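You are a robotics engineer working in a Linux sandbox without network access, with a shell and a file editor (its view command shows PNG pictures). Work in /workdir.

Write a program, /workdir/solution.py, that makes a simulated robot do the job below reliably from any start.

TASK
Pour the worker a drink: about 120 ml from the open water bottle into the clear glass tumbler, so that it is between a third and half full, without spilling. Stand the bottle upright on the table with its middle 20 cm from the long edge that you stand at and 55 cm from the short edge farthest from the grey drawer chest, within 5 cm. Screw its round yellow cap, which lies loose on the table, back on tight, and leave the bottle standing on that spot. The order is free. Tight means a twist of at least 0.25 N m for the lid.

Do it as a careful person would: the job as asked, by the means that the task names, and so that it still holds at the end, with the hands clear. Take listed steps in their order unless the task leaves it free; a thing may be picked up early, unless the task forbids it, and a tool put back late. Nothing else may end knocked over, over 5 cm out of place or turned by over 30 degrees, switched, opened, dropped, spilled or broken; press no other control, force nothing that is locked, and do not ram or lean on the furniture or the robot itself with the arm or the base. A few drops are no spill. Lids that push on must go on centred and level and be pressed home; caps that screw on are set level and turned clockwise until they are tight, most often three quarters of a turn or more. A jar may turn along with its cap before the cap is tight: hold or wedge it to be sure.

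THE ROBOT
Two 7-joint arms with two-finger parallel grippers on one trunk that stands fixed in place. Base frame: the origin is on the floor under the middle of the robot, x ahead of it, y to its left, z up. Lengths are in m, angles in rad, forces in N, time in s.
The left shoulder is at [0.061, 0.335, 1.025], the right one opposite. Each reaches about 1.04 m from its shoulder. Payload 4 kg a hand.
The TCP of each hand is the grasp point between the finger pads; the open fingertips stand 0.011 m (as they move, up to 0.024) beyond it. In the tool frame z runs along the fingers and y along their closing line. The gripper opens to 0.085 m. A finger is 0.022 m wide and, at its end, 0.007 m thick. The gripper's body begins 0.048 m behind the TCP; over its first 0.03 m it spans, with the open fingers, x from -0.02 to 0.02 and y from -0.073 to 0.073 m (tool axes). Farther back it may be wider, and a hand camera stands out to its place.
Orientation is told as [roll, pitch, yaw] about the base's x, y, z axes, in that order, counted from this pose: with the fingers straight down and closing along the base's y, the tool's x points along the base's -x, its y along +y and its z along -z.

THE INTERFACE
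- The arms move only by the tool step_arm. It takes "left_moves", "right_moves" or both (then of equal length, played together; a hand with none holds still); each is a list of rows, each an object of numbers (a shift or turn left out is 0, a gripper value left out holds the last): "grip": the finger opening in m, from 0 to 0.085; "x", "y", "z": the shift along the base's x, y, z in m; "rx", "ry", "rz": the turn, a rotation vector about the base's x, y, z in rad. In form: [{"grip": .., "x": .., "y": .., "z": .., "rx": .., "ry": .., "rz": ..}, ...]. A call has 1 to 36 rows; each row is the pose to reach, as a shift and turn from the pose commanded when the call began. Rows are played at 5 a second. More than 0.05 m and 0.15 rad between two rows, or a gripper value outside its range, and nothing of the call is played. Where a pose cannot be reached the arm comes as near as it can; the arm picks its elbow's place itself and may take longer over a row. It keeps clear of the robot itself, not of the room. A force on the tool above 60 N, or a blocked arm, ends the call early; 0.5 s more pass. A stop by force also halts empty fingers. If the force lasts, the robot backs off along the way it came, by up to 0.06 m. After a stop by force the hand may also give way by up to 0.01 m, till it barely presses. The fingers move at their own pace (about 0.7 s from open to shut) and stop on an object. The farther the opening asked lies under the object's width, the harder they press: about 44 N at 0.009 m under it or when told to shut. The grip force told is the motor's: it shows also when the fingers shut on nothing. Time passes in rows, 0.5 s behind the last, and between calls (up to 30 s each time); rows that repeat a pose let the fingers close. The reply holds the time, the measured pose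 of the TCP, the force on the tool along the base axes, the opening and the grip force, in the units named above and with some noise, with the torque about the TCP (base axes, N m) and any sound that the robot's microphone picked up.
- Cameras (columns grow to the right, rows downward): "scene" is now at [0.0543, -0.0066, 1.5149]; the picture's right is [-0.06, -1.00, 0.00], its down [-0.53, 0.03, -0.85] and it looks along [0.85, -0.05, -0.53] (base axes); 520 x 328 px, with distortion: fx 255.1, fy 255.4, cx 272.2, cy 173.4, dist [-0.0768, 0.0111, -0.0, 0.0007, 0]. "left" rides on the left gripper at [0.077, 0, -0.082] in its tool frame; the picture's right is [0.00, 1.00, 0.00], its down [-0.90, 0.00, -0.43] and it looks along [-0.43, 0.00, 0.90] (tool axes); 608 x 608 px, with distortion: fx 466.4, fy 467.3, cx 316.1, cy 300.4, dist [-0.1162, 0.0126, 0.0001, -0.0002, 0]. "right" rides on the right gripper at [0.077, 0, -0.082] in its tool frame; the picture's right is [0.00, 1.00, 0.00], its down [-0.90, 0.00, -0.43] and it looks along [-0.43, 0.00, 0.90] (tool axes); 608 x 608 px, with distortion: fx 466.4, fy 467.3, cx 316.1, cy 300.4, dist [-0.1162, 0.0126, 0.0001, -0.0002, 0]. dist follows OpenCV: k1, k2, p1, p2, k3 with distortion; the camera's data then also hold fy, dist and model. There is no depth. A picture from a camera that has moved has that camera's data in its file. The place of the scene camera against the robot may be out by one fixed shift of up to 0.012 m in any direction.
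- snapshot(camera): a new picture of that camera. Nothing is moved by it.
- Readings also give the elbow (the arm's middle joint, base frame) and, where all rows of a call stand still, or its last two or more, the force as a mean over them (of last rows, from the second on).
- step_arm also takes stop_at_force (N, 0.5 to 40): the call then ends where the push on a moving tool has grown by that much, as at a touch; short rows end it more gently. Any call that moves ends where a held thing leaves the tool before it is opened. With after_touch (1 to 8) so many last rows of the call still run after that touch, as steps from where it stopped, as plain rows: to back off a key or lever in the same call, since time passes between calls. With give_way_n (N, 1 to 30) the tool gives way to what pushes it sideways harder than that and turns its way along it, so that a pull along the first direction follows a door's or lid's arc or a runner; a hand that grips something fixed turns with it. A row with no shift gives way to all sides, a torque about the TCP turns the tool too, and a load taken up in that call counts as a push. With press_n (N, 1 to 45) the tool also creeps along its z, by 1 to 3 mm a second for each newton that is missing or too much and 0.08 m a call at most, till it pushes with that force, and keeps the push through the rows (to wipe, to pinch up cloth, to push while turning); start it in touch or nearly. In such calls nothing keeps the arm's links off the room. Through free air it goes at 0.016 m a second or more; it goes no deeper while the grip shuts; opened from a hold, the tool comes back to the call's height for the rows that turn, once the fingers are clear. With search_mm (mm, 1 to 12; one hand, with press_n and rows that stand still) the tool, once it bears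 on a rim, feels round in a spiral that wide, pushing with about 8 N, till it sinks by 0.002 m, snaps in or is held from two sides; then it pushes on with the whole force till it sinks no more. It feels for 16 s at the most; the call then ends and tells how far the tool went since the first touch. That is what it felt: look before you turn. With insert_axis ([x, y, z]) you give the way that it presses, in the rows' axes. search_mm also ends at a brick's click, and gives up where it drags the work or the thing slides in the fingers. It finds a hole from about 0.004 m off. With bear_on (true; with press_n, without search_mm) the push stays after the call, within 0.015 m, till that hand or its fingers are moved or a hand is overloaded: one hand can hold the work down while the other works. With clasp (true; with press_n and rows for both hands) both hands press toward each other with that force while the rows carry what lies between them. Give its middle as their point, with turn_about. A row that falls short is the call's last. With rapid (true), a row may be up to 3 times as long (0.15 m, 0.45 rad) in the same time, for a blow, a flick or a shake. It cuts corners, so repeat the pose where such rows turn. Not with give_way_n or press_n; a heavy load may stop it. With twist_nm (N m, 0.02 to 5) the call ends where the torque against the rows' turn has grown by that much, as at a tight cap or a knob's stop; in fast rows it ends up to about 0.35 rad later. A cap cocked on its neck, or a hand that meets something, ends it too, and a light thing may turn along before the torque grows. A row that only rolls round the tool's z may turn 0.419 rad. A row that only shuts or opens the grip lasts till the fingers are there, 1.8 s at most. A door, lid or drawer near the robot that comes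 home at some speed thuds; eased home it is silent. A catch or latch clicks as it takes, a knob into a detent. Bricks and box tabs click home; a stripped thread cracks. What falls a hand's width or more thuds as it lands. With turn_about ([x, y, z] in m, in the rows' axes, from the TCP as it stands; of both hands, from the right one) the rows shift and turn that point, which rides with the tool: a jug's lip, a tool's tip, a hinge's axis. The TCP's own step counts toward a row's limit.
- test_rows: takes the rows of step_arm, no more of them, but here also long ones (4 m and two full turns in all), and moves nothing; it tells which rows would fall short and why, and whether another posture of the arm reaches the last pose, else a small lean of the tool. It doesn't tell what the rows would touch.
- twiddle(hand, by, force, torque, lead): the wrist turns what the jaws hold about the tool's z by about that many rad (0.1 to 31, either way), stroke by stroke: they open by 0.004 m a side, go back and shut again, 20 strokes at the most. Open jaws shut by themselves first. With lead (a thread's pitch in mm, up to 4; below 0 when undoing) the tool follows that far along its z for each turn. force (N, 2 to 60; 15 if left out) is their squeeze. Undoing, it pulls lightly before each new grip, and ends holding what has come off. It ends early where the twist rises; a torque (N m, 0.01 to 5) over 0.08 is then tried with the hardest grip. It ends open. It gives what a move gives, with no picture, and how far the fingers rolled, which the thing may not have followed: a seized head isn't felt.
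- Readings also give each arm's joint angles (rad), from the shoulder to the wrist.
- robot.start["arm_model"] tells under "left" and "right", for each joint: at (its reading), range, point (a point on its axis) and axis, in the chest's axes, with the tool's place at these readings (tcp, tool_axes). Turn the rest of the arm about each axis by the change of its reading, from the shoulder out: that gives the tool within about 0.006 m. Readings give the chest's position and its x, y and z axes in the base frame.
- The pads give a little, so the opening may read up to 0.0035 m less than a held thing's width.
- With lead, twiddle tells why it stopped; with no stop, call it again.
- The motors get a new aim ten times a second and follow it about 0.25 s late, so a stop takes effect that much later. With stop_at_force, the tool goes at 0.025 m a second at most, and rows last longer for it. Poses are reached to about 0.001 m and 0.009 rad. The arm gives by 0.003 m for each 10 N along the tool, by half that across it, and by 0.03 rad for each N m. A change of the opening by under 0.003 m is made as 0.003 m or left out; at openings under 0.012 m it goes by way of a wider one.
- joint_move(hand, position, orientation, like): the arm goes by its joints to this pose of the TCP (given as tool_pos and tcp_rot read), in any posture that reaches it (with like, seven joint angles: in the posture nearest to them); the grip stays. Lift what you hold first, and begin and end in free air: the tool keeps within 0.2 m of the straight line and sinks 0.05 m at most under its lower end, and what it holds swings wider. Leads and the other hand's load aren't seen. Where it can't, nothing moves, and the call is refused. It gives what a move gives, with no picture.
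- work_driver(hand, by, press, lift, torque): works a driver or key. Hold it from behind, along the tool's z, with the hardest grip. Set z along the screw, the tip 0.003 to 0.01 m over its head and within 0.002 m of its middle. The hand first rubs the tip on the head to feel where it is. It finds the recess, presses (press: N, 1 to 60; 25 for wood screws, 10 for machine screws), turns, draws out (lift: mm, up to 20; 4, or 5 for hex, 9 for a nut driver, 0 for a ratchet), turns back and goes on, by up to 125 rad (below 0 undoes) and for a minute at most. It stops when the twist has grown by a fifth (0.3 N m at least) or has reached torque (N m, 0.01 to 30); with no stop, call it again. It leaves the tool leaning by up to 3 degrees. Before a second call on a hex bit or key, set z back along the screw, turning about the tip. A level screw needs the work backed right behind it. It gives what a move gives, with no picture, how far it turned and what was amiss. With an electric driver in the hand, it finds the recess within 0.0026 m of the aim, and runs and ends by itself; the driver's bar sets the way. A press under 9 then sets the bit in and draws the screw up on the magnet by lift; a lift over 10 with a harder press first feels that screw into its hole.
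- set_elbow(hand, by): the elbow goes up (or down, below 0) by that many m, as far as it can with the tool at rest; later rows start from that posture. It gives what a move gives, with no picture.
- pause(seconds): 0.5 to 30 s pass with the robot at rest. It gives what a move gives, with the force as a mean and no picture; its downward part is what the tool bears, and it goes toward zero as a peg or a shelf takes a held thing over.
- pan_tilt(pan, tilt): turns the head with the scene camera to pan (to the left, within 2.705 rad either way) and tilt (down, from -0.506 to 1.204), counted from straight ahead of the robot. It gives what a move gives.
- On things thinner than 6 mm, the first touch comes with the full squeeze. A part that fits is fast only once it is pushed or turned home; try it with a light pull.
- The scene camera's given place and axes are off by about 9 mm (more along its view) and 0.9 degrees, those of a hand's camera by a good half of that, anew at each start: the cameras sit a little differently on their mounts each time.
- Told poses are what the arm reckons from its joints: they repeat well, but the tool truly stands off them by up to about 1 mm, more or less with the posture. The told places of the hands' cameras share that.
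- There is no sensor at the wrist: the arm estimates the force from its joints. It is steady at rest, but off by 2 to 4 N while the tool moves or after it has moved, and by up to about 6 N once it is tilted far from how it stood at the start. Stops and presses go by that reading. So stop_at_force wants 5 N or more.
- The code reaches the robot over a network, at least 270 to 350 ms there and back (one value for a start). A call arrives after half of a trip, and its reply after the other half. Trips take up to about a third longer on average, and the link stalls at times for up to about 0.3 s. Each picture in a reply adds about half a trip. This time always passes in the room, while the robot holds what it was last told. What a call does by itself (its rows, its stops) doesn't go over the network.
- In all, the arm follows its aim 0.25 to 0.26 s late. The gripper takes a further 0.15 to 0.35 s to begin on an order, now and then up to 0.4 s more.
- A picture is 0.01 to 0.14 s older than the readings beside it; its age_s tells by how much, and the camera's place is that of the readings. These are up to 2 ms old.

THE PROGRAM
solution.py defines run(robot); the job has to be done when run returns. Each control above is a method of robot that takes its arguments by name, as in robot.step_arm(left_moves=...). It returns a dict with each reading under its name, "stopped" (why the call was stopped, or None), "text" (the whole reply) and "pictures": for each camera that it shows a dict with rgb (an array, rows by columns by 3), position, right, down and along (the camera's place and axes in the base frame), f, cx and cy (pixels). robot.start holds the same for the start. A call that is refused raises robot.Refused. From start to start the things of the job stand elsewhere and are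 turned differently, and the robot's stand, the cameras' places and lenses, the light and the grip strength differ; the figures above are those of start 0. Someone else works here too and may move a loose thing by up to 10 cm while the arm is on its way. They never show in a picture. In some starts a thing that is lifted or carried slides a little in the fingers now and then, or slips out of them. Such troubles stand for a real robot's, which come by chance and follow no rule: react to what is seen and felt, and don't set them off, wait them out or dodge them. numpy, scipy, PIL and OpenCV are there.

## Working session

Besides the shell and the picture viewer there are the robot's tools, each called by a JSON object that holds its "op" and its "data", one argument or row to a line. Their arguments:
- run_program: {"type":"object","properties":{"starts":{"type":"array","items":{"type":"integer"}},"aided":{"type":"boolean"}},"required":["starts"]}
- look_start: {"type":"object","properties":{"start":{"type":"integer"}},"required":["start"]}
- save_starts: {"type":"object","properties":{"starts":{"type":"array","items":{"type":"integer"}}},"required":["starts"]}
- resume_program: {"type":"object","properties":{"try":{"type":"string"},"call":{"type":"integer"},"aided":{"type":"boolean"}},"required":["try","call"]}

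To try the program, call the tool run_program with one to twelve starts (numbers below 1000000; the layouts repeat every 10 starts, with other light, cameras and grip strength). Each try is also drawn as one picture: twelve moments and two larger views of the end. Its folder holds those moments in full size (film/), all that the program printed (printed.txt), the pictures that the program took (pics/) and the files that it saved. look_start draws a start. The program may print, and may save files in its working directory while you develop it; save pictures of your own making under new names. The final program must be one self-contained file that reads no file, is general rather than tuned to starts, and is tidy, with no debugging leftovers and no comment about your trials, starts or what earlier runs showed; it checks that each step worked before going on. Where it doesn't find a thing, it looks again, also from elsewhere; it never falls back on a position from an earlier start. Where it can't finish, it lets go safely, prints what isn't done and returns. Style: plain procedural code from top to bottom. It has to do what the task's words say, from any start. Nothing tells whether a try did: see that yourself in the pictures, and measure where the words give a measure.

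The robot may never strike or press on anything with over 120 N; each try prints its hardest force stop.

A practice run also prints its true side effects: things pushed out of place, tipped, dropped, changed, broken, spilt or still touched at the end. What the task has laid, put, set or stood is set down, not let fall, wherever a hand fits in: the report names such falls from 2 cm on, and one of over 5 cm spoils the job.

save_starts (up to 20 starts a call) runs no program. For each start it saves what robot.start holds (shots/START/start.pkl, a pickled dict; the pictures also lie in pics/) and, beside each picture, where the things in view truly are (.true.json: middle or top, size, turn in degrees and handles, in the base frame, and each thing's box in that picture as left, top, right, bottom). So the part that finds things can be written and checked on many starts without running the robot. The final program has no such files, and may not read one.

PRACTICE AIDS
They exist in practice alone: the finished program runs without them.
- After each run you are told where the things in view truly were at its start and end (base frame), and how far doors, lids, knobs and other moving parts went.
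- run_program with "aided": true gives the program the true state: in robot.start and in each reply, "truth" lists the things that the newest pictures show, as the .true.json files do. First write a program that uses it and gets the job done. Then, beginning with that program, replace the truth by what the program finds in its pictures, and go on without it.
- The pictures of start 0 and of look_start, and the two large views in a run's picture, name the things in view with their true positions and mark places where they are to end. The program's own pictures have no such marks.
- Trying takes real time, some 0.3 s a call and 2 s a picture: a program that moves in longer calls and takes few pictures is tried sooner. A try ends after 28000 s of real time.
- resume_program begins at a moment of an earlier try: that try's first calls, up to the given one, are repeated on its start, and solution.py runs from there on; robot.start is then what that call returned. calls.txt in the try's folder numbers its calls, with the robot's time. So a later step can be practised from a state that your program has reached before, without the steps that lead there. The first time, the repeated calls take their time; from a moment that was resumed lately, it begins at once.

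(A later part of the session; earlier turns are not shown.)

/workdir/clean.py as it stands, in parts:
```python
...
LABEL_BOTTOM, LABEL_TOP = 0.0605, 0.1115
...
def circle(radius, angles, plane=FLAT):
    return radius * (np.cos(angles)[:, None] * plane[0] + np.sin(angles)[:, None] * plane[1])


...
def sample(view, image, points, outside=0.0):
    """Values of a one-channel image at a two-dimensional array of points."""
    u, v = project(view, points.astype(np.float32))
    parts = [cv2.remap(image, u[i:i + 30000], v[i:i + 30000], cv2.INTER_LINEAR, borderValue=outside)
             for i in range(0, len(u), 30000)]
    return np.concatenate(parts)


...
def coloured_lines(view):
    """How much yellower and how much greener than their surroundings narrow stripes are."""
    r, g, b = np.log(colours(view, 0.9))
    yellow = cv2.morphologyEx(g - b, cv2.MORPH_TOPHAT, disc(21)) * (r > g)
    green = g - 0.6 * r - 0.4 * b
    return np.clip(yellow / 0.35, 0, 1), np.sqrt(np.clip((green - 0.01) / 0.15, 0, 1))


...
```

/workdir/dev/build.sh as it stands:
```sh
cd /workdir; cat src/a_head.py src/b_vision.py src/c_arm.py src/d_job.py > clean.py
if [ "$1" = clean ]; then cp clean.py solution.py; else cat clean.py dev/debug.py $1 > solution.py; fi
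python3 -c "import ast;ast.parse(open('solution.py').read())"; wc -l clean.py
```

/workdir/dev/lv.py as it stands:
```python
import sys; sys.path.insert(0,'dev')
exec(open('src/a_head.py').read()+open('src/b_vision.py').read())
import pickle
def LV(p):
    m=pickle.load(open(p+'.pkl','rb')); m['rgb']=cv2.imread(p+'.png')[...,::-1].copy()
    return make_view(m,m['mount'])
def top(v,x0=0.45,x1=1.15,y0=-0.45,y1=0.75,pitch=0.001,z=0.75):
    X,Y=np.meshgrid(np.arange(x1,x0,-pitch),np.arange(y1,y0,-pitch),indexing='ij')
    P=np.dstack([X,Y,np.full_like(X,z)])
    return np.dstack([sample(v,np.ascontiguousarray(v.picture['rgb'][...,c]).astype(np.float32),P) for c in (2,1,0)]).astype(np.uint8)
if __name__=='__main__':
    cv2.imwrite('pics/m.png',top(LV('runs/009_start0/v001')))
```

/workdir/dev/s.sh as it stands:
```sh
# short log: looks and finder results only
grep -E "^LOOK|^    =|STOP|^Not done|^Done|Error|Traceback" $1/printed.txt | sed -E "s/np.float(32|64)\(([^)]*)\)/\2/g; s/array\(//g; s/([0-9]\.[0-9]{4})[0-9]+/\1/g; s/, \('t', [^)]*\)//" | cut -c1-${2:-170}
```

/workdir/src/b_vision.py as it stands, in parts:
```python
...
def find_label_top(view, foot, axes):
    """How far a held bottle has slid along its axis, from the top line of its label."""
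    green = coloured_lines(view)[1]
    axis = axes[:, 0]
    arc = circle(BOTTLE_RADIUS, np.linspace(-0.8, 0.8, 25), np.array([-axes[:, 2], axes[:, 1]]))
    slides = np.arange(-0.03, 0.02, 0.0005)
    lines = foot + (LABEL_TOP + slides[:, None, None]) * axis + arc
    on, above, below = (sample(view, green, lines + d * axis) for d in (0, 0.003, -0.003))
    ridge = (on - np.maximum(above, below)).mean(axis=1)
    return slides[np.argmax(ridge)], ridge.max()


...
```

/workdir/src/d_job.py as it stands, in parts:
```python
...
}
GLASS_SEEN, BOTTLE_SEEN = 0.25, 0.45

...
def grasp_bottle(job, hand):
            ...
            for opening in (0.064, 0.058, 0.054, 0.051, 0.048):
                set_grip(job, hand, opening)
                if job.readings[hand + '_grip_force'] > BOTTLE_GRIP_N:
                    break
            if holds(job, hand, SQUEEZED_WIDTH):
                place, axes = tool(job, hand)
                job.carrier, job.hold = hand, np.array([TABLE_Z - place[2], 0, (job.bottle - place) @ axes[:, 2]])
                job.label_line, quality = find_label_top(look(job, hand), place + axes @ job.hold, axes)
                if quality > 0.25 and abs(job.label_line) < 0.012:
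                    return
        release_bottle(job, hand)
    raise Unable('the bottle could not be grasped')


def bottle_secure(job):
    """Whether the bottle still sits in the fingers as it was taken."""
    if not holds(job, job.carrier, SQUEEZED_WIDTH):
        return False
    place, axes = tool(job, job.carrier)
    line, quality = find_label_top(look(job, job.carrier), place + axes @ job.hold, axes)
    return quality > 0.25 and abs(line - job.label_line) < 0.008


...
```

View /workdir/runs/010_start0/film.png

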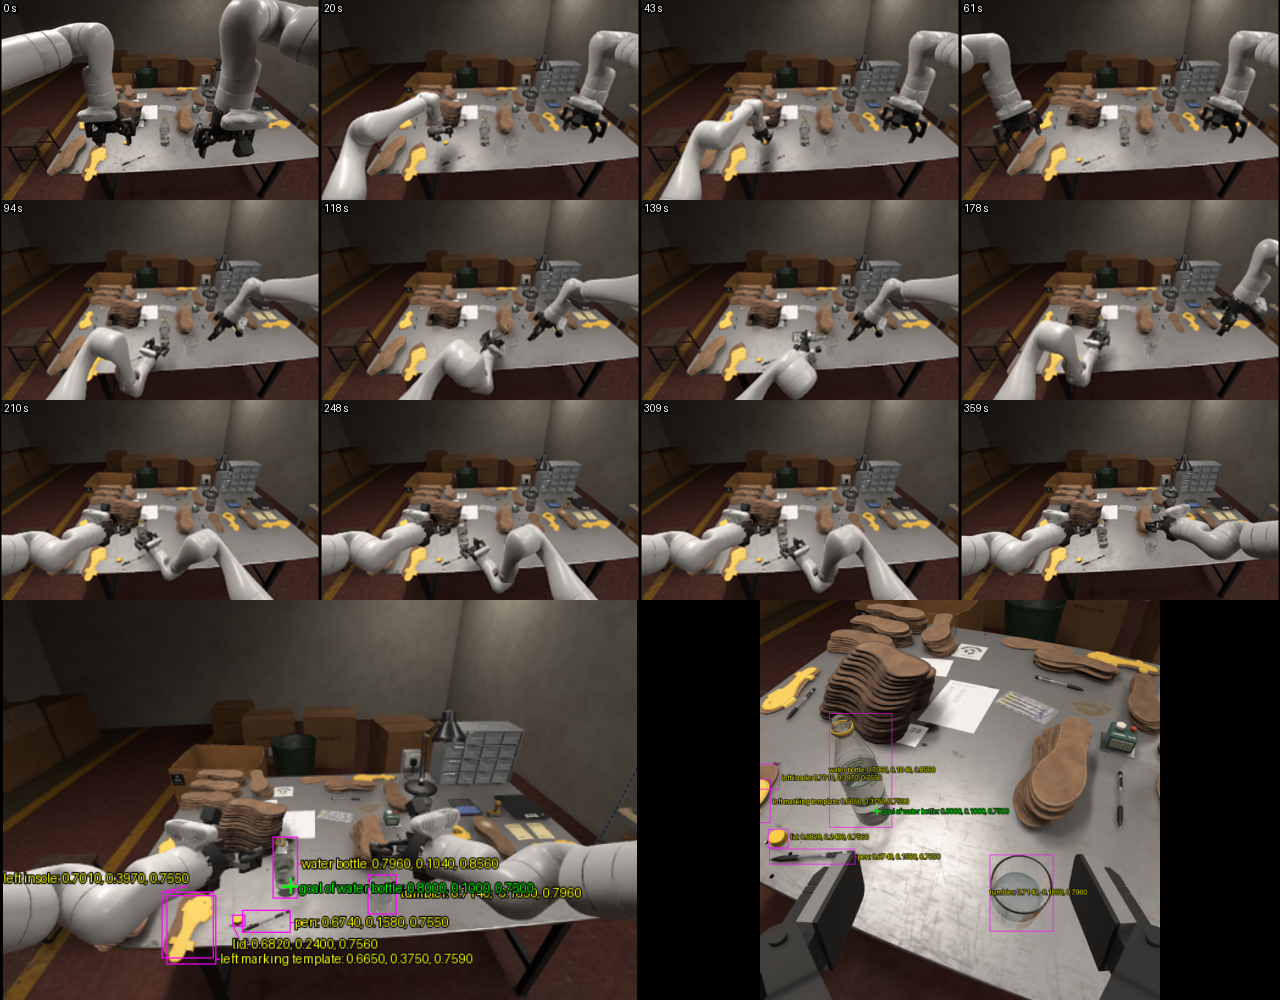

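```bash
cd /workdir; python3 -c "
import cv2,numpy as np
a=[cv2.imread('runs/010_start0/v%03d.png'%i) for i in (12,45,34,39)]
cv2.imwrite('pics/m.png',np.vstack([np.hstack(a[:2]),np.hstack(a[2:])]))"; grep pour_once runs/010_start0/printed.txt | grep -v LOOK | cut -c1-9 | tr -d '\n'
```

```text
   117.6    119.7    122.1    124.2    126.3    128.3    130.2    132.0    133.7    135.4    137.2    138.9    140.6    142.5    144.2    146.0    147.7    149.5    151.1    152.8    154.7    156.4    158.2    160.6    167.2 
```

View /workdir/pics/m.png

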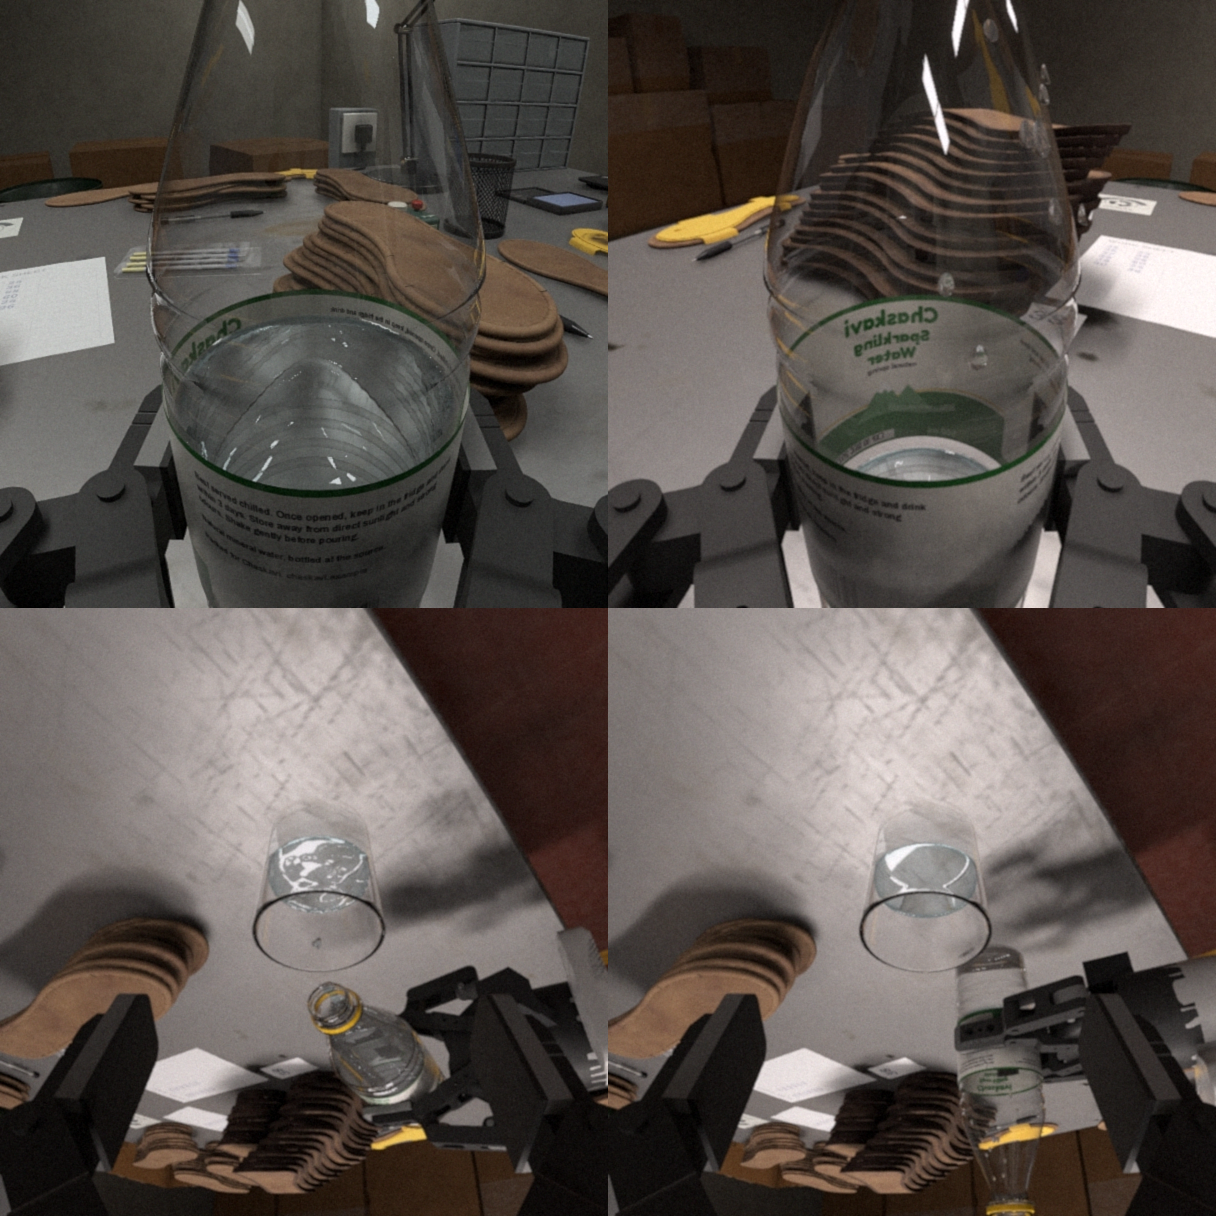

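```bash
cd /workdir; cat > /tmp/b.py <<'E'
exec(open('dev/lv.py').read().split("if __name__")[0])
np.set_printoptions(precision=2,suppress=True,linewidth=200)
for n in (11,12,40,45,63):
    v=LV('runs/010_start0/v%03d'%n); m=v.picture
    place,axes=m['tools'][m['hand']]; foot=place+axes@m['state']['hold']
    green=coloured_lines(v)[1]; axis=axes[:,0]
    for R,half in ((0.032,0.8),(0.032,0.5),(0.034,0.5),(0.036,0.5)):
        arc = circle(R, np.linspace(-half, half, 25), np.array([-axes[:, 2], axes[:, 1]]))
        slides = np.arange(-0.03, 0.02, 0.0005)
        lines = foot + (LABEL_TOP + slides[:, None, None]) * axis + arc
        on, above, below = (sample(v, green, lines + d * axis) for d in (0, 0.003, -0.003))
        ridge = (on - np.maximum(above, below)).mean(axis=1); i=ridge.argmax()
        far=np.abs(slides-slides[i])>0.003
        print(n,R,half,round(slides[i],4),ridge[i].round(2),ridge[far].max().round(2),on[i].mean().round(2),above[i].mean().round(2),below[i].mean().round(2))
E
python3 /tmp/b.py
```

```text
11 0.032 0.8 -0.002 0.3 0.0 0.64 0.33 0.06
11 0.032 0.5 -0.0015 0.41 0.01 0.77 0.36 0.04
11 0.034 0.5 0.001 0.35 0.02 0.74 0.38 0.07
11 0.036 0.5 0.003 0.36 -0.0 0.71 0.34 0.05
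12 0.032 0.8 -0.0015 0.35 0.02 0.71 0.35 0.07
12 0.032 0.5 -0.0015 0.41 0.02 0.8 0.39 0.1
12 0.034 0.5 0.001 0.43 0.02 0.79 0.35 0.1
12 0.036 0.5 0.0035 0.37 0.06 0.71 0.32 0.09
40 0.032 0.8 -0.001 0.25 0.05 0.64 0.37 0.04
40 0.032 0.5 -0.001 0.24 0.0 0.69 0.44 0.07
40 0.034 0.5 0.0015 0.27 0.05 0.69 0.4 0.12
40 0.036 0.5 0.004 0.23 0.02 0.69 0.39 0.13
45 0.032 0.8 0.0015 0.24 0.03 0.62 0.38 0.07
45 0.032 0.5 0.0015 0.55 0.02 0.94 0.39 0.1
45 0.034 0.5 0.0035 0.31 0.02 0.75 0.43 0.11
45 0.036 0.5 0.0055 0.17 0.02 0.62 0.44 0.08
63 0.032 0.8 0.0025 0.22 0.03 0.6 0.37 0.03
63 0.032 0.5 0.0025 0.56 0.05 0.94 0.37 0.06
63 0.034 0.5 0.0045 0.33 0.04 0.77 0.43 0.09
63 0.036 0.5 0.0065 0.16 0.04 0.63 0.47 0.07
```

```bash
cd /workdir; sed -i 's/np.linspace(-0.8, 0.8, 25), np.array(\[-axes/np.linspace(-0.5, 0.5, 25), np.array([-axes/' src/b_vision.py; sed -i 's/quality > 0.25 and abs(job.label_line)/quality > LABEL_SEEN and abs(job.label_line)/; s/quality > 0.25 and abs(line/quality > LABEL_SEEN and abs(line/; s/^GLASS_SEEN, BOTTLE_SEEN = 0.25, 0.45/GLASS_SEEN, BOTTLE_SEEN, LABEL_SEEN = 0.25, 0.45, 0.1/' src/d_job.py; sh dev/build.sh
```

```text
1092 clean.py
```

{"op": "run_program", "data": {
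  "starts": [1,2],
  "aided": true
}}

```text
start 1: the program ran to its end; ended at 455 s after 206 calls; force stops 0; side effects: none; picture: runs/011_start1/film.png
truly, at the start (base frame, m): water bottle middle [0.715, 0.009, 0.856], turned 100.0 degrees; tumbler middle [0.655, -0.247, 0.796], turned 76.0 degrees; table marking spot top [0.75, 0.23, 0.75], turned -90.0 degrees
truly, at the end (base frame, m): water bottle middle [0.691, -0.105, 0.856], turned 121.0 degrees; tumbler middle [0.655, -0.247, 0.796], turned 76.0 degrees; table marking spot top [0.75, 0.23, 0.75], turned -90.0 degrees; pen middle [0.574, 0.158, 0.755], turned -63.0 degrees; lid middle [0.72, 0.22, 0.756], turned -90.0 degrees; left marking template middle [0.565, 0.375, 0.759], turned -5.0 degrees; left insole middle [0.601, 0.397, 0.755], turned -3.0 degrees
.9]  
   416.8 r pour/watch_glass/travel/move  p[0.5879, -0.338, 0.9636] F[0.0, -2.0, 1.0] T0.09 o0.0853 g0.0 q[-0.3, 0.5, -0.2, 1.6, -0.4, 0.9, -1.8]  
LOOK v058 right pour/watch_glass tilt 0.0 [('w', [0.687, -0.104, 0.887], 2, 121.0), ('t', [0.655, -0.247, 0.796], 0, 76.0)]
    = find_glass (array([ 0.6554, -0.2409,  0.75  ]), 0.22916987538337708)  
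   419.8 r pour/watch_glass/look_again/stand_by/travel/move  p[0.5193, -0.4211, 1.1002] F[1.7, -0.6, -2.6] T-0.02 o0.0853 g0.0 q[-0.3, 0.3, -0.0, 1.3, -0.2, 1.4, -1.9]  
   420.9 r pour/watch_glass/look_again/look_round/take_posture/stand_by/travel/move  p[0.5206, -0.4191, 1.1] F[0.2, -2.0, -0.9] T0.03 o0.0853 g0.2 q[-0.3, 0.3, -0.0, 1.3, -0.2, 1.4, -1.9]  
   434.2 r pour/watch_glass/look_again/look_round/take_posture/stand_by  p[0.4603, -0.3603, 1.12] F[0.1, 0.2, -2.1] T-0.05 o0.0853 g0.0 q[-0.1, 0.2, -0.0, 1.4, 0.0, 1.6, 2.3]  
   437.4 r pour/watch_glass/look_again/look_round/travel/move  p[0.5497, -0.1597, 1.2] F[0.9, -0.6, -2.9] T-0.14 o0.0853 g0.1 q[0.2, 0.4, -0.3, 0.9, 0.2, 1.6, 2.7]  
LOOK v059 right pour/watch_glass/look_again/look_round tilt 0.0 [('w', [0.687, -0.104, 0.887], 2, 121.0), ('t', [0.655, -0.247, 0.796], 0, 76.0)]
    = find_glass (array([ 0.6599, -0.2465,  0.75  ]), 0.3143371641635895)  
   441.6 r pour/watch_glass/look_again/look_round/stand_by/travel/move  p[0.4594, -0.3601, 1.1199] F[2.3, 1.2, -2.0] T-0.06 o0.0853 g0.1 q[-0.1, 0.2, -0.0, 1.4, -0.0, 1.5, 2.3]  
Not done: pour the drink, screw the cap on, stand the bottle on its spot (the tumbler could not be kept in view).
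   444.7 l let_go_safely/stand_bottle/move  p[0.6901, -0.1047, 0.8397] F[-2.6, 0.8, 5.5] T-0.03 o0.0554 g15.3 q[0.7, 1.3, -0.2, 1.6, -0.5, -1.4, 0.3]  
   446.7 l let_go_safely/release_bottle/set_grip  p[0.6901, -0.1047, 0.8397] F[-2.7, 0.3, -0.3] T-0.06 o0.0680 g0.1 q[0.7, 1.3, -0.2, 1.6, -0.5, -1.4, 0.3]  
   448.1 l let_go_safely/release_bottle/set_grip  p[0.6901, -0.1047, 0.8397] F[-2.6, 0.3, -0.4] T-0.06 o0.0853 g0.0 q[0.7, 1.3, -0.2, 1.6, -0.5, -1.4, 0.3]  
   450.2 l let_go_safely/release_bottle/move  p[0.6159, -0.0864, 0.8338] F[-2.5, 0.8, -0.3] T-0.19 o0.0853 g0.0 q[0.8, 1.3, -0.2, 1.8, -0.6, -1.6, 0.2]  
   453.9 l let_go_safely/stand_by/travel/move  p[0.5808, 0.1606, 1.0997] F[-1.3, -0.1, 0.0] T-0.14 o0.0853 g0.0 q[-0.1, 0.1, -0.4, 2.2, 0.1, -0.3, -0.0]  
   455.1 r let_go_safely/stand_by/travel/move  p[0.4606, -0.3596, 1.12] F[1.6, 0.6, -0.3] T-0.08 o0.0853 g0.2 q[-0.1, 0.2, -0.0, 1.4, 0.0, 1.5, 2.3]

start 2: the program ran to its end; ended at 304 s after 101 calls; force stops 0; side effects: none; picture: runs/011_start2/film.png
truly, at the start (base frame, m): water bottle middle [0.771, -0.048, 0.856], turned -174.0 degrees; tumbler middle [0.701, -0.227, 0.796], turned -118.0 degrees; table marking spot top [0.8, 0.23, 0.75], turned -90.0 degrees; pen middle [0.624, 0.158, 0.755], turned -63.0 degrees; left marking template middle [0.615, 0.375, 0.759], turned -5.0 degrees
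truly, at the end (base frame, m): water bottle middle [0.739, -0.095, 0.856], turned -160.0 degrees; tumbler middle [0.701, -0.227, 0.796], turned -118.0 degrees; table marking spot top [0.8, 0.23, 0.75], turned -90.0 degrees; pen middle [0.624, 0.158, 0.755], turned -63.0 degrees; lid middle [0.679, 0.25, 0.756], turned -90.0 degrees; left marking template middle [0.615, 0.375, 0.759], turned -5.0 degrees; left insole middle [0.651, 0.397, 0.755], turned -3.0 degrees
 265.8 r pour/watch_glass/travel/move  p[0.6248, -0.3265, 0.9635] F[-2.0, -0.7, -1.1] T0.13 o0.0853 g0.0 q[-0.3, 0.5, -0.2, 1.5, -0.4, 0.9, -1.9]  
LOOK v022 right pour/watch_glass tilt 0.0 [('w', [0.738, -0.095, 0.881], 0, -160.0), ('t', [0.701, -0.227, 0.796], 0, -118.0)]
    = find_glass (array([ 0.7012, -0.2317,  0.75  ]), 0.22206184267997742)  
   269.1 r pour/watch_glass/look_again/stand_by/travel/move  p[0.5196, -0.4207, 1.1008] F[0.1, 0.1, -0.2] T0.14 o0.0853 g0.1 q[-0.4, 0.3, -0.0, 1.3, -0.2, 1.4, -1.9]  
   270.1 r pour/watch_glass/look_again/look_round/take_posture/stand_by/travel/move  p[0.5198, -0.4191, 1.0996] F[-1.8, -0.4, 1.2] T0.08 o0.0853 g0.0 q[-0.3, 0.3, -0.0, 1.3, -0.2, 1.4, -1.9]  
   283.3 r pour/watch_glass/look_again/look_round/take_posture/stand_by  p[0.4599, -0.3595, 1.1203] F[-1.1, 0.6, -0.4] T-0.09 o0.0853 g0.1 q[-0.1, 0.2, -0.0, 1.4, 0.0, 1.5, 2.3]  
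   286.3 r pour/watch_glass/look_again/look_round/travel/move  p[0.5498, -0.1598, 1.1995] F[-0.4, 0.2, 0.5] T-0.16 o0.0853 g0.0 q[0.3, 0.4, -0.2, 0.9, 0.2, 1.7, 2.7]  
LOOK v023 right pour/watch_glass/look_again/look_round tilt 0.0 [('w', [0.738, -0.095, 0.881], 0, -160.0), ('t', [0.701, -0.227, 0.796], 0, -118.0)]
    = find_glass (array([ 0.6972, -0.2337,  0.75  ]), 0.3690152168273926)  
   290.1 r pour/watch_glass/look_again/look_round/stand_by/travel/move  p[0.4602, -0.361, 1.1202] F[-0.3, 0.6, 1.1] T0.19 o0.0853 g0.1 q[-0.1, 0.2, -0.0, 1.4, 0.0, 1.5, 2.3]  
Not done: pour the drink, screw the cap on, stand the bottle on its spot (the tumbler could not be kept in view).
   292.7 l let_go_safely/stand_bottle/move  p[0.7385, -0.0962, 0.8362] F[-0.1, 1.0, 4.3] T-0.12 o0.0588 g6.2 q[0.7, 1.3, -0.2, 1.5, -0.4, -1.3, 0.3]  
   294.5 l let_go_safely/release_bottle/set_grip  p[0.7387, -0.0961, 0.8359] F[-0.4, 1.0, 3.5] T-0.07 o0.0688 g0.1 q[0.7, 1.3, -0.2, 1.5, -0.5, -1.3, 0.3]  
   296.0 l let_go_safely/release_bottle/set_grip  p[0.7387, -0.0962, 0.8361] F[-0.4, 0.9, 3.5] T-0.06 o0.0853 g0.1 q[0.7, 1.3, -0.2, 1.5, -0.5, -1.3, 0.3]  
   298.0 l let_go_safely/release_bottle/move  p[0.6656, -0.0771, 0.8341] F[-0.8, 1.8, 1.9] T-0.24 o0.0853 g0.0 q[0.7, 1.3, -0.2, 1.7, -0.5, -1.5, 0.2]  
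   302.3 l let_go_safely/stand_by/travel/move  p[0.5799, 0.1589, 1.0992] F[0.7, -0.2, 1.5] T-0.05 o0.0853 g0.1 q[0.0, 0.1, -0.3, 2.2, 0.1, -0.3, -0.1]  
   303.4 r let_go_safely/stand_by/travel/move  p[0.4603, -0.3607, 1.1204] F[-0.2, 0.7, -0.2] T0.18 o0.0853 g0.1 q[-0.1, 0.2, -0.0, 1.4, 0.0, 1.6, 2.3]
```

```bash
cd /workdir; sh dev/s.sh runs/011_start1 | grep -vE "find_caps|find_ring" | awk '/^LOOK/{printf "\n%s %s %s %s %s ", $2,$3,substr($4,length($4)-25),$6,$8 $9 $10 $11} !/^LOOK/{printf "%s", $0}' | cut -c1-250 | head -62; grep -E "set_grip|carry_bottle" runs/011_start[12]/printed.txt | grep -v LOOK | cut -c1-190 | head -50
```

```text
v001 left look_round 0.0 [0.715,0.009,0.856],0,     = find_front_edge None  
v002 right look_round 0.0 [0.715,0.009,0.856],0,     = find_front_edge ([ 0.5003, -0.1599,  0.75  ]), [ 1.    ,  0.0087, -0.    ]))      = find_left_edge None      = find_glass ([ 0.6572, -0.2455,  0.75  ]), 0.4084)      = find_bottle ([0.7163, 0.013
v003 left look_round 0.0 [0.715,0.009,0.856],0,     = find_left_edge None  
v004 right look_round 0.0 [0.715,0.009,0.856],0,     = find_left_edge None  
v005 left look_round 0.0 [0.715,0.009,0.856],0,     = find_left_edge [0.4933 0.6376 0.75  ]  
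v006 right look_round 0.0 [0.715,0.009,0.856],0, 
v007 right pour/watch_glass 0.0 [0.715,0.009,0.856],0,     = find_glass ([ 0.6557, -0.2406,  0.75  ]), 0.2862)  
v008 left /grasp_bottle/sight_bottle 0.0 [0.715,0.009,0.856],0,     = find_bottle ([0.7183, 0.0145, 0.75  ]), 1.0012)  
v009 left /grasp_bottle/sight_bottle 0.0 [0.715,0.009,0.856],0,     = find_bottle ([0.7173, 0.0135, 0.75  ]), 0.6514)  
v010 left /carry_bottle/grasp_bottle 0.0 [0.719,0.013,0.857],0,     = find_label_top (0.0005, 0.0934)  
v011 left /grasp_bottle/sight_bottle 0.0 [0.719,0.013,0.856],0,     = find_bottle ([0.7223, 0.018 , 0.75  ]), 1.0097)  
v012 left /grasp_bottle/sight_bottle 0.0 [0.719,0.013,0.856],0,     = find_bottle ([0.7218, 0.0175, 0.75  ]), 0.7124)  
v013 left /carry_bottle/grasp_bottle 0.0 [0.723,0.017,0.857],0,     = find_label_top (0.0005, 0.0869)  
v014 left /grasp_bottle/sight_bottle 0.0 [0.723,0.017,0.856],0,     = find_bottle ([0.7268, 0.022 , 0.75  ]), 0.9934)  
v015 left /grasp_bottle/sight_bottle 0.0 [0.723,0.017,0.856],0,     = find_bottle ([0.7258, 0.021 , 0.75  ]), 0.6757)  
v016 left /carry_bottle/grasp_bottle 0.0 [0.727,0.02,0.857],0,     = find_label_top (0.0010, 0.0974)  
v017 left /grasp_bottle/sight_bottle 0.0 [0.727,0.02,0.856],0,     = find_bottle ([0.7308, 0.025 , 0.75  ]), 1.0227)  
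v018 left /grasp_bottle/sight_bottle 0.0 [0.727,0.02,0.856],0,     = find_bottle ([0.7303, 0.0245, 0.75  ]), 0.7189)  
v019 left /carry_bottle/grasp_bottle 0.0 [0.732,0.025,0.857],0,     = find_label_top (0.0005, 0.0644)  
v020 left /grasp_bottle/sight_bottle 0.0 [0.732,0.025,0.856],0,     = find_bottle ([0.7353, 0.0295, 0.75  ]), 1.0374)  
v021 left /grasp_bottle/sight_bottle 0.0 [0.732,0.025,0.856],0,     = find_bottle ([0.7348, 0.0295, 0.75  ]), 0.7040)  
v022 left /carry_bottle/grasp_bottle 0.0 [0.737,0.029,0.857],0,     = find_label_top (0.0005, 0.1015)  
v023 left carry_bottle/bottle_secure 0.0 [0.737,0.029,0.881],0,     = find_label_top (0.0005, 0.1110)  
v024 left carry_bottle/bottle_secure 0.0 [0.693,-0.104,0.881],0,     = find_label_top (0.0015, 0.1697)  
v025 right pour/watch_glass 0.0 [0.693,-0.104,0.881],0,     = find_glass ([ 0.6559, -0.2407,  0.75  ]), 0.2569)  
v026 right pour/pour_once 45.0 [0.682,-0.148,0.881],45,     = find_glass ([ 0.6558, -0.2406,  0.75  ]), 0.2711)      = sight_mouth [ 0.1363  0.     -0.0041]      = find_level (0.0140, 0.0076)  
v027 right pour/pour_once 51.0 [0.686,-0.14,0.873],51,     = find_glass ([ 0.6559, -0.2409,  0.75  ]), 0.2639)      = sight_mouth [ 0.1402  0.     -0.0053]      = find_level (0.0140, 0.0062)  
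v028 right pour/pour_once 57.0 [0.688,-0.131,0.865],57,     = find_glass ([ 0.6555, -0.2406,  0.75  ]), 0.2705)      = sight_mouth [ 0.1427  0.     -0.0062]      = find_level (0.0135, 0.0055)  
v029 right pour/pour_once 63.0 [0.691,-0.124,0.856],63,     = find_glass ([ 0.6558, -0.2407,  0.75  ]), 0.2828)      = sight_mouth None      = find_level (0.0767, 0.0062)  
v030 right pour/pour_once 68.1 [0.692,-0.12,0.85],68,     = find_glass ([ 0.6555, -0.2406,  0.75  ]), 0.2527)      = sight_mouth None      = find_level (0.0732, 0.0065)  
v031 right pour/pour_once 71.7 [0.692,-0.119,0.846],71,     = find_glass ([ 0.6555, -0.2405,  0.75  ]), 0.2427)      = sight_mouth None      = find_level (0.0730, 0.0063)  
v032 right pour/pour_once 74.3 [0.694,-0.117,0.845],75,     = find_glass ([ 0.6555, -0.2405,  0.75  ]), 0.2322)      = sight_mouth None      = find_level (0.0767, 0.0070)  
v033 right pour/pour_once 76.4 [0.692,-0.116,0.851],76,     = find_glass ([ 0.6555, -0.2405,  0.75  ]), 0.2451)      = sight_mouth [ 0.13    0.     -0.0026]      = find_level (0.0767, 0.0068)  
v034 right pour/pour_once 78.0 [0.691,-0.12,0.854],78,     = find_glass ([ 0.6555, -0.2405,  0.75  ]), 0.2619)      = sight_mouth [ 0.1272  0.     -0.0017]      = find_level (0.0767, 0.0061)  
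v035 right pour/pour_once 79.3 [0.688,-0.124,0.857],79,     = find_glass ([ 0.6558, -0.2407,  0.75  ]), 0.2737)      = sight_mouth [ 0.1236  0.     -0.0001]      = find_level (0.0767, 0.0061)  
v036 right pour/pour_once 80.6 [0.687,-0.126,0.861],81,     = find_glass ([ 0.6559, -0.2407,  0.75  ]), 0.2771)      = sight_mouth [0.1207 0.     0.0003]      = find_level (0.0765, 0.0062)  
v037 right pour/pour_once 81.9 [0.685,-0.129,0.863],82,     = find_glass ([ 0.6558, -0.2407,  0.75  ]), 0.2776)      = sight_mouth [0.119  0.     0.0011]      = find_level (0.0725, 0.0055)  
v038 right pour/pour_once 83.2 [0.684,-0.131,0.866],83,     = find_glass ([ 0.6558, -0.2405,  0.75  ]), 0.2722)      = sight_mouth [0.1181 0.     0.0016]      = find_level (0.0295, 0.0134)  
v039 right pour/pour_once 84.5 [0.683,-0.132,0.868],84,     = find_glass ([ 0.6555, -0.2406,  0.75  ]), 0.2745)      = sight_mouth [0.1171 0.     0.0016]      = find_level (0.0132, 0.0162)  
v040 right pour/pour_once 85.8 [0.682,-0.134,0.871],86,     = find_glass ([ 0.6557, -0.2407,  0.75  ]), 0.2464)      = sight_mouth [0.1172 0.     0.0018]      = find_level (0.0242, 0.0200)  
v041 right pour/pour_once 86.8 [0.682,-0.135,0.873],87,     = find_glass ([ 0.6555, -0.2406,  0.75  ]), 0.2493)      = sight_mouth [0.1166 0.     0.0016]      = find_level (0.0162, 0.0154)  
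v042 right pour/pour_once 88.1 [0.681,-0.134,0.875],88,     = find_glass ([ 0.6558, -0.2407,  0.75  ]), 0.2467)      = sight_mouth [0.1167 0.     0.0019]      = find_level (0.0275, 0.0155)  
v043 right pour/pour_once 89.4 [0.681,-0.136,0.877],90,     = find_glass ([ 0.6558, -0.2407,  0.75  ]), 0.2523)      = sight_mouth [0.1176 0.     0.0019]      = find_level (0.0767, 0.0137)  
v044 right pour/pour_once 90.7 [0.682,-0.136,0.879],91,     = find_glass ([ 0.6557, -0.2404,  0.75  ]), 0.2471)      = sight_mouth [0.1179 0.     0.0015]      = find_level (0.0485, 0.0139)  
v045 right pour/pour_once 92.0 [0.681,-0.135,0.881],92,     = find_glass ([ 0.6559, -0.2407,  0.75  ]), 0.2269)      = sight_mouth [0.1179 0.     0.0014]      = find_level (0.0457, 0.0153)  
v046 right pour/pour_once 93.3 [0.681,-0.136,0.883],94,     = find_glass ([ 0.6558, -0.2407,  0.75  ]), 0.2299)      = sight_mouth [0.1184 0.     0.0013]      = find_level (0.0540, 0.0158)  
v047 right pour/pour_once 94.6 [0.681,-0.137,0.885],95,     = find_glass ([ 0.6553, -0.2404,  0.75  ]), 0.2244)      = sight_mouth [0.1189 0.     0.0015]      = find_level (0.0595, 0.0184)  
v048 right pour/pour_once 95.9 [0.681,-0.136,0.888],96,     = find_glass ([ 0.6555, -0.2406,  0.75  ]), 0.2252)      = sight_mouth [0.1189 0.     0.001 ]      = find_level (0.0647, 0.0205)  
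v049 left pour/bottle_secure 0.0 [0.687,-0.104,0.887],2,     = find_label_top (-0.0069, 0.1974)  
v050 right pour/watch_glass 0.0 [0.687,-0.104,0.887],2,     = find_glass ([ 0.6557, -0.2405,  0.75  ]), 0.2383)  
v051 right lass/look_again/look_round 0.0 [0.687,-0.104,0.887],2,     = find_glass ([ 0.6599, -0.2464,  0.75  ]), 0.3266)  
v052 right pour/watch_glass 0.0 [0.687,-0.104,0.887],2,     = find_glass ([ 0.6553, -0.2404,  0.75  ]), 0.2295)  
v053 right lass/look_again/look_round 0.0 [0.687,-0.104,0.887],2,     = find_glass ([ 0.6598, -0.2461,  0.75  ]), 0.3179)  
v054 right pour/watch_glass 0.0 [0.687,-0.104,0.887],2,     = find_glass ([ 0.6553, -0.2406,  0.75  ]), 0.2374)  
v055 right lass/look_again/look_round 0.0 [0.687,-0.104,0.887],2,     = find_glass ([ 0.6599, -0.2463,  0.75  ]), 0.3166)  
v056 right pour/watch_glass 0.0 [0.687,-0.104,0.887],2,     = find_glass ([ 0.6557, -0.2408,  0.75  ]), 0.2317)  
v057 right lass/look_again/look_round 0.0 [0.687,-0.104,0.887],2,     = find_glass ([ 0.6603, -0.246 ,  0.75  ]), 0.3197)  
v058 right pour/watch_glass 0.0 [0.687,-0.104,0.887],2,     = find_glass ([ 0.6554, -0.2409,  0.75  ]), 0.2291)  
v059 right lass/look_again/look_round 0.0 [0.687,-0.104,0.887],2,     = find_glass ([ 0.6599, -0.2465,  0.75  ]), 0.3143)  Not done: pour the drink, screw the cap on, stand the bottle on its spot (the tumbler could not be kept in view).
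runs/011_start1/printed.txt:    61.3 l pour/carry_bottle/grasp_bottle/take_posture/stand_by/travel/move  p[0.4799, 0.3302, 1.1196] F[0.1, 1.0, -0.4] T0.0 o0.0853 g0.0 q[-0.5, 0.3, -0.7, 1.3,
runs/011_start1/printed.txt:    69.0 l pour/carry_bottle/grasp_bottle/take_posture/stand_by  p[0.5795, 0.1601, 1.1006] F[-1.3, -0.3, 0.5] T-0.09 o0.0853 g0.1 q[0.1, 0.1, -0.2, 2.2, 0.2, -0.3
runs/011_start1/printed.txt:    71.3 l pour/carry_bottle/grasp_bottle/sight_bottle/travel/move  p[0.5902, 0.074, 0.9495] F[-1.4, 0.3, -0.2] T-0.09 o0.0853 g0.0 q[0.4, 0.6, -0.1, 2.3, -0.0, -
runs/011_start1/printed.txt:    74.3 l pour/carry_bottle/grasp_bottle/sight_bottle/travel/move  p[0.6557, 0.0453, 0.8349] F[-2.9, 1.3, 0.6] T-0.08 o0.0853 g0.1 q[0.4, 1.3, -0.0, 2.0, 0.0, -1
runs/011_start1/printed.txt:    76.1 l pour/carry_bottle/grasp_bottle/move  p[0.6664, 0.0382, 0.8356] F[-2.1, 1.7, -0.6] T-0.36 o0.0853 g0.0 q[0.4, 1.3, -0.0, 2.0, 0.0, -1.7, 0.0]  
runs/011_start1/printed.txt:    79.6 l pour/carry_bottle/grasp_bottle/move  p[0.7195, 0.0124, 0.8341] F[-2.6, 1.4, -0.9] T-0.11 o0.0853 g0.0 q[0.4, 1.3, -0.0, 1.8, 0.0, -1.5, 0.0]  
runs/011_start1/printed.txt:    81.3 l pour/carry_bottle/grasp_bottle/set_grip  p[0.7192, 0.012, 0.835] F[-2.4, 0.4, -0.6] T-0.19 o0.0644 g0.7 q[0.4, 1.3, -0.0, 1.8, 0.0, -1.5, 0.0]  
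runs/011_start1/printed.txt:    82.8 l pour/carry_bottle/grasp_bottle/set_grip  p[0.7191, 0.0119, 0.8352] F[-2.6, 0.7, -0.6] T-0.18 o0.0601 g3.7 q[0.4, 1.3, -0.0, 1.8, 0.0, -1.5, 0.0]  
runs/011_start1/printed.txt:    84.1 l pour/carry_bottle/grasp_bottle/set_grip  p[0.7198, 0.0119, 0.8349] F[-3.1, 1.1, 1.1] T-0.11 o0.0580 g9.4 q[0.4, 1.3, -0.0, 1.8, 0.0, -1.5, 0.0]  
runs/011_start1/printed.txt:    85.5 l pour/carry_bottle/grasp_bottle/set_grip  p[0.7195, 0.0119, 0.8349] F[-3.1, 0.9, 1.5] T-0.05 o0.0569 g14.0 q[0.4, 1.3, -0.0, 1.8, 0.0, -1.5, 0.0]  
runs/011_start1/printed.txt:    87.2 l pour/carry_bottle/grasp_bottle/set_grip  p[0.7193, 0.012, 0.8349] F[-2.8, 1.0, 0.2] T-0.09 o0.0554 g22.1 q[0.4, 1.3, -0.0, 1.8, 0.0, -1.5, 0.0]  
runs/011_start1/printed.txt:    89.4 l pour/carry_bottle/grasp_bottle/release_bottle/set_grip  p[0.7194, 0.0121, 0.8336] F[-1.7, 1.7, -2.1] T-0.21 o0.0684 g0.0 q[0.4, 1.3, -0.0, 1.8, 0.0, -1
runs/011_start1/printed.txt:    91.3 l pour/carry_bottle/grasp_bottle/release_bottle/set_grip  p[0.7195, 0.0121, 0.8339] F[-1.8, 1.6, -2.0] T-0.2 o0.0853 g0.2 q[0.4, 1.3, -0.0, 1.8, 0.0, -1.
runs/011_start1/printed.txt:    93.6 l pour/carry_bottle/grasp_bottle/release_bottle/move  p[0.6523, 0.0453, 0.8341] F[-2.2, 0.2, -0.2] T-0.04 o0.0853 g0.0 q[0.4, 1.3, -0.0, 2.0, 0.0, -1.7, 
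runs/011_start1/printed.txt:    95.9 l pour/carry_bottle/grasp_bottle/sight_bottle/travel/move  p[0.5907, 0.0741, 0.9508] F[-0.4, 0.5, -0.5] T-0.27 o0.0853 g0.1 q[0.4, 0.6, -0.1, 2.3, -0.0, 
runs/011_start1/printed.txt:    98.8 l pour/carry_bottle/grasp_bottle/sight_bottle/travel/move  p[0.6601, 0.048, 0.8348] F[-2.6, 1.4, 0.4] T-0.14 o0.0853 g0.2 q[0.4, 1.3, -0.0, 2.0, 0.0, -1.
runs/011_start1/printed.txt:   100.7 l pour/carry_bottle/grasp_bottle/move  p[0.6704, 0.0428, 0.8352] F[-1.6, 1.7, -0.2] T-0.17 o0.0853 g0.0 q[0.4, 1.3, -0.0, 2.0, 0.0, -1.7, 0.0]  
runs/011_start1/printed.txt:   104.3 l pour/carry_bottle/grasp_bottle/move  p[0.7243, 0.0161, 0.8342] F[-2.4, 1.0, -0.1] T-0.17 o0.0853 g0.1 q[0.4, 1.3, -0.0, 1.8, 0.0, -1.5, 0.0]  
runs/011_start1/printed.txt:   105.8 l pour/carry_bottle/grasp_bottle/set_grip  p[0.7241, 0.0157, 0.8352] F[-2.4, 0.3, 0.8] T-0.21 o0.0644 g0.6 q[0.4, 1.3, -0.0, 1.8, 0.0, -1.5, 0.0]  
runs/011_start1/printed.txt:   107.3 l pour/carry_bottle/grasp_bottle/set_grip  p[0.7241, 0.0157, 0.8352] F[-2.4, 0.6, 0.3] T-0.22 o0.0598 g3.4 q[0.4, 1.3, -0.0, 1.8, 0.0, -1.5, 0.0]  
runs/011_start1/printed.txt:   109.0 l pour/carry_bottle/grasp_bottle/set_grip  p[0.724, 0.0158, 0.8352] F[-2.4, 1.3, 0.1] T-0.21 o0.0572 g8.2 q[0.4, 1.3, -0.0, 1.8, 0.0, -1.5, 0.0]  
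runs/011_start1/printed.txt:   110.4 l pour/carry_bottle/grasp_bottle/set_grip  p[0.7238, 0.0158, 0.8352] F[-2.5, 1.5, 0.1] T-0.23 o0.0562 g12.3 q[0.4, 1.3, -0.0, 1.8, 0.0, -1.5, 0.0]  
runs/011_start1/printed.txt:   112.0 l pour/carry_bottle/grasp_bottle/set_grip  p[0.7237, 0.0158, 0.8352] F[-2.6, 1.8, 0.1] T-0.23 o0.0551 g17.2 q[0.4, 1.3, -0.0, 1.8, 0.0, -1.5, 0.0]  
runs/011_start1/printed.txt:   114.4 l pour/carry_bottle/grasp_bottle/release_bottle/set_grip  p[0.7248, 0.0157, 0.8354] F[-2.3, 1.8, 0.3] T-0.19 o0.0680 g0.1 q[0.4, 1.3, -0.0, 1.8, 0.0, -1.
runs/011_start1/printed.txt:   115.9 l pour/carry_bottle/grasp_bottle/release_bottle/set_grip  p[0.7248, 0.0158, 0.8354] F[-2.3, 1.8, 0.3] T-0.17 o0.0853 g0.0 q[0.4, 1.3, -0.0, 1.8, 0.0, -1.
runs/011_start1/printed.txt:   118.0 l pour/carry_bottle/grasp_bottle/release_bottle/move  p[0.6563, 0.0492, 0.835] F[-2.1, 0.6, 0.1] T-0.02 o0.0853 g0.0 q[0.4, 1.3, -0.0, 2.0, 0.0, -1.7, 0.
runs/011_start1/printed.txt:   120.3 l pour/carry_bottle/grasp_bottle/sight_bottle/travel/move  p[0.5954, 0.0779, 0.9501] F[-1.5, 1.0, 0.4] T-0.22 o0.0850 g0.0 q[0.4, 0.5, -0.1, 2.3, -0.0, -
runs/011_start1/printed.txt:   123.3 l pour/carry_bottle/grasp_bottle/sight_bottle/travel/move  p[0.6644, 0.0524, 0.8346] F[-2.5, 0.8, 0.1] T0.0 o0.0850 g0.0 q[0.4, 1.3, -0.0, 2.0, 0.1, -1.7
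runs/011_start1/printed.txt:   125.1 l pour/carry_bottle/grasp_bottle/move  p[0.6743, 0.0465, 0.835] F[-2.8, 0.3, -0.6] T-0.02 o0.0850 g0.2 q[0.4, 1.3, -0.0, 2.0, 0.0, -1.7, 0.0]  
runs/011_start1/printed.txt:   128.7 l pour/carry_bottle/grasp_bottle/move  p[0.7289, 0.0192, 0.8351] F[-2.4, 1.8, -0.5] T-0.25 o0.0850 g0.1 q[0.4, 1.3, -0.0, 1.8, 0.0, -1.5, 0.0]  
runs/011_start1/printed.txt:   130.3 l pour/carry_bottle/grasp_bottle/set_grip  p[0.7284, 0.019, 0.835] F[-2.6, 0.6, 0.2] T-0.28 o0.0644 g0.6 q[0.4, 1.3, -0.0, 1.8, 0.0, -1.5, 0.0]  
runs/011_start1/printed.txt:   131.5 l pour/carry_bottle/grasp_bottle/set_grip  p[0.728, 0.0192, 0.8347] F[-2.4, 1.1, 0.1] T-0.25 o0.0598 g3.9 q[0.4, 1.3, -0.0, 1.8, 0.0, -1.5, 0.0]  
runs/011_start1/printed.txt:   132.9 l pour/carry_bottle/grasp_bottle/set_grip  p[0.7279, 0.0193, 0.8347] F[-2.4, 1.6, 0.1] T-0.28 o0.0572 g9.1 q[0.4, 1.3, -0.0, 1.8, 0.0, -1.5, 0.0]  
runs/011_start1/printed.txt:   134.4 l pour/carry_bottle/grasp_bottle/set_grip  p[0.7283, 0.0194, 0.8347] F[-2.2, 1.7, -0.1] T-0.27 o0.0565 g13.0 q[0.4, 1.3, -0.0, 1.8, 0.0, -1.5, 0.0]  
runs/011_start1/printed.txt:   136.1 l pour/carry_bottle/grasp_bottle/set_grip  p[0.7282, 0.0194, 0.8347] F[-2.0, 1.8, -0.1] T-0.29 o0.0551 g18.2 q[0.4, 1.3, -0.0, 1.8, 0.0, -1.5, 0.0]  
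runs/011_start1/printed.txt:   138.3 l pour/carry_bottle/grasp_bottle/release_bottle/set_grip  p[0.7281, 0.0194, 0.8347] F[-1.7, 1.6, -0.2] T-0.26 o0.0680 g0.1 q[0.4, 1.3, -0.0, 1.8, 0.0, -1
runs/011_start1/printed.txt:   139.8 l pour/carry_bottle/grasp_bottle/release_bottle/set_grip  p[0.7282, 0.0194, 0.8347] F[-1.7, 1.6, -0.2] T-0.27 o0.0853 g0.1 q[0.4, 1.3, -0.0, 1.8, 0.0, -1
runs/011_start1/printed.txt:   142.1 l pour/carry_bottle/grasp_bottle/release_bottle/move  p[0.6613, 0.0521, 0.8351] F[-2.8, 1.0, 0.9] T-0.21 o0.0853 g0.0 q[0.4, 1.3, -0.0, 2.0, 0.1, -1.7, 0
runs/011_start1/printed.txt:   144.3 l pour/carry_bottle/grasp_bottle/sight_bottle/travel/move  p[0.5998, 0.082, 0.9501] F[-1.3, 1.7, 0.5] T-0.47 o0.0853 g0.1 q[0.4, 0.6, -0.1, 2.3, 0.0, -0.
runs/011_start1/printed.txt:   147.2 l pour/carry_bottle/grasp_bottle/sight_bottle/travel/move  p[0.6673, 0.0557, 0.835] F[-1.6, 0.4, 0.0] T-0.15 o0.0853 g0.1 q[0.4, 1.3, -0.0, 2.0, 0.1, -1.
runs/011_start1/printed.txt:   149.0 l pour/carry_bottle/grasp_bottle/move  p[0.6794, 0.0487, 0.8353] F[-1.9, 1.7, 0.0] T-0.25 o0.0853 g0.2 q[0.4, 1.3, -0.0, 2.0, 0.1, -1.7, 0.0]  
runs/011_start1/printed.txt:   152.5 l pour/carry_bottle/grasp_bottle/move  p[0.7331, 0.0241, 0.8346] F[-2.4, 0.8, 0.1] T-0.17 o0.0853 g0.0 q[0.4, 1.3, -0.0, 1.8, 0.1, -1.5, 0.0]  
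runs/011_start1/printed.txt:   154.2 l pour/carry_bottle/grasp_bottle/set_grip  p[0.7327, 0.0237, 0.8347] F[-3.6, -0.1, 0.1] T-0.05 o0.0644 g0.6 q[0.4, 1.3, -0.0, 1.8, 0.1, -1.5, 0.0]  
runs/011_start1/printed.txt:   155.6 l pour/carry_bottle/grasp_bottle/set_grip  p[0.7326, 0.0236, 0.8349] F[-3.4, 0.1, 0.2] T-0.06 o0.0598 g3.0 q[0.4, 1.3, -0.0, 1.8, 0.1, -1.5, 0.0]  
runs/011_start1/printed.txt:   157.1 l pour/carry_bottle/grasp_bottle/set_grip  p[0.7323, 0.0237, 0.8349] F[-3.4, 0.8, 0.5] T-0.08 o0.0572 g8.8 q[0.4, 1.3, -0.0, 1.8, 0.1, -1.5, 0.0]  
runs/011_start1/printed.txt:   158.5 l pour/carry_bottle/grasp_bottle/set_grip  p[0.7328, 0.0237, 0.8349] F[-2.3, 0.6, -0.4] T-0.13 o0.0562 g12.8 q[0.4, 1.3, -0.0, 1.8, 0.1, -1.5, 0.0]  
runs/011_start1/printed.txt:   160.3 l pour/carry_bottle/grasp_bottle/set_grip  p[0.7327, 0.0237, 0.835] F[-3.0, 1.0, -0.3] T-0.11 o0.0551 g18.2 q[0.4, 1.3, -0.0, 1.8, 0.1, -1.5, 0.0]  
runs/011_start1/printed.txt:   162.5 l pour/carry_bottle/grasp_bottle/release_bottle/set_grip  p[0.7327, 0.0238, 0.835] F[-2.8, 0.9, -0.5] T-0.09 o0.0680 g0.1 q[0.4, 1.3, -0.0, 1.8, 0.1, -1.
runs/011_start1/printed.txt:   164.4 l pour/carry_bottle/grasp_bottle/release_bottle/set_grip  p[0.733, 0.0237, 0.834] F[-2.9, 0.9, 0.2] T-0.03 o0.0850 g0.0 q[0.4, 1.3, -0.0, 1.8, 0.1, -1.5,
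runs/011_start1/printed.txt:   166.5 l pour/carry_bottle/grasp_bottle/release_bottle/move  p[0.6659, 0.0566, 0.8352] F[-2.2, 0.9, 0.6] T-0.13 o0.0850 g0.1 q[0.4, 1.3, -0.0, 2.0, 0.1, -1.7, 0
```

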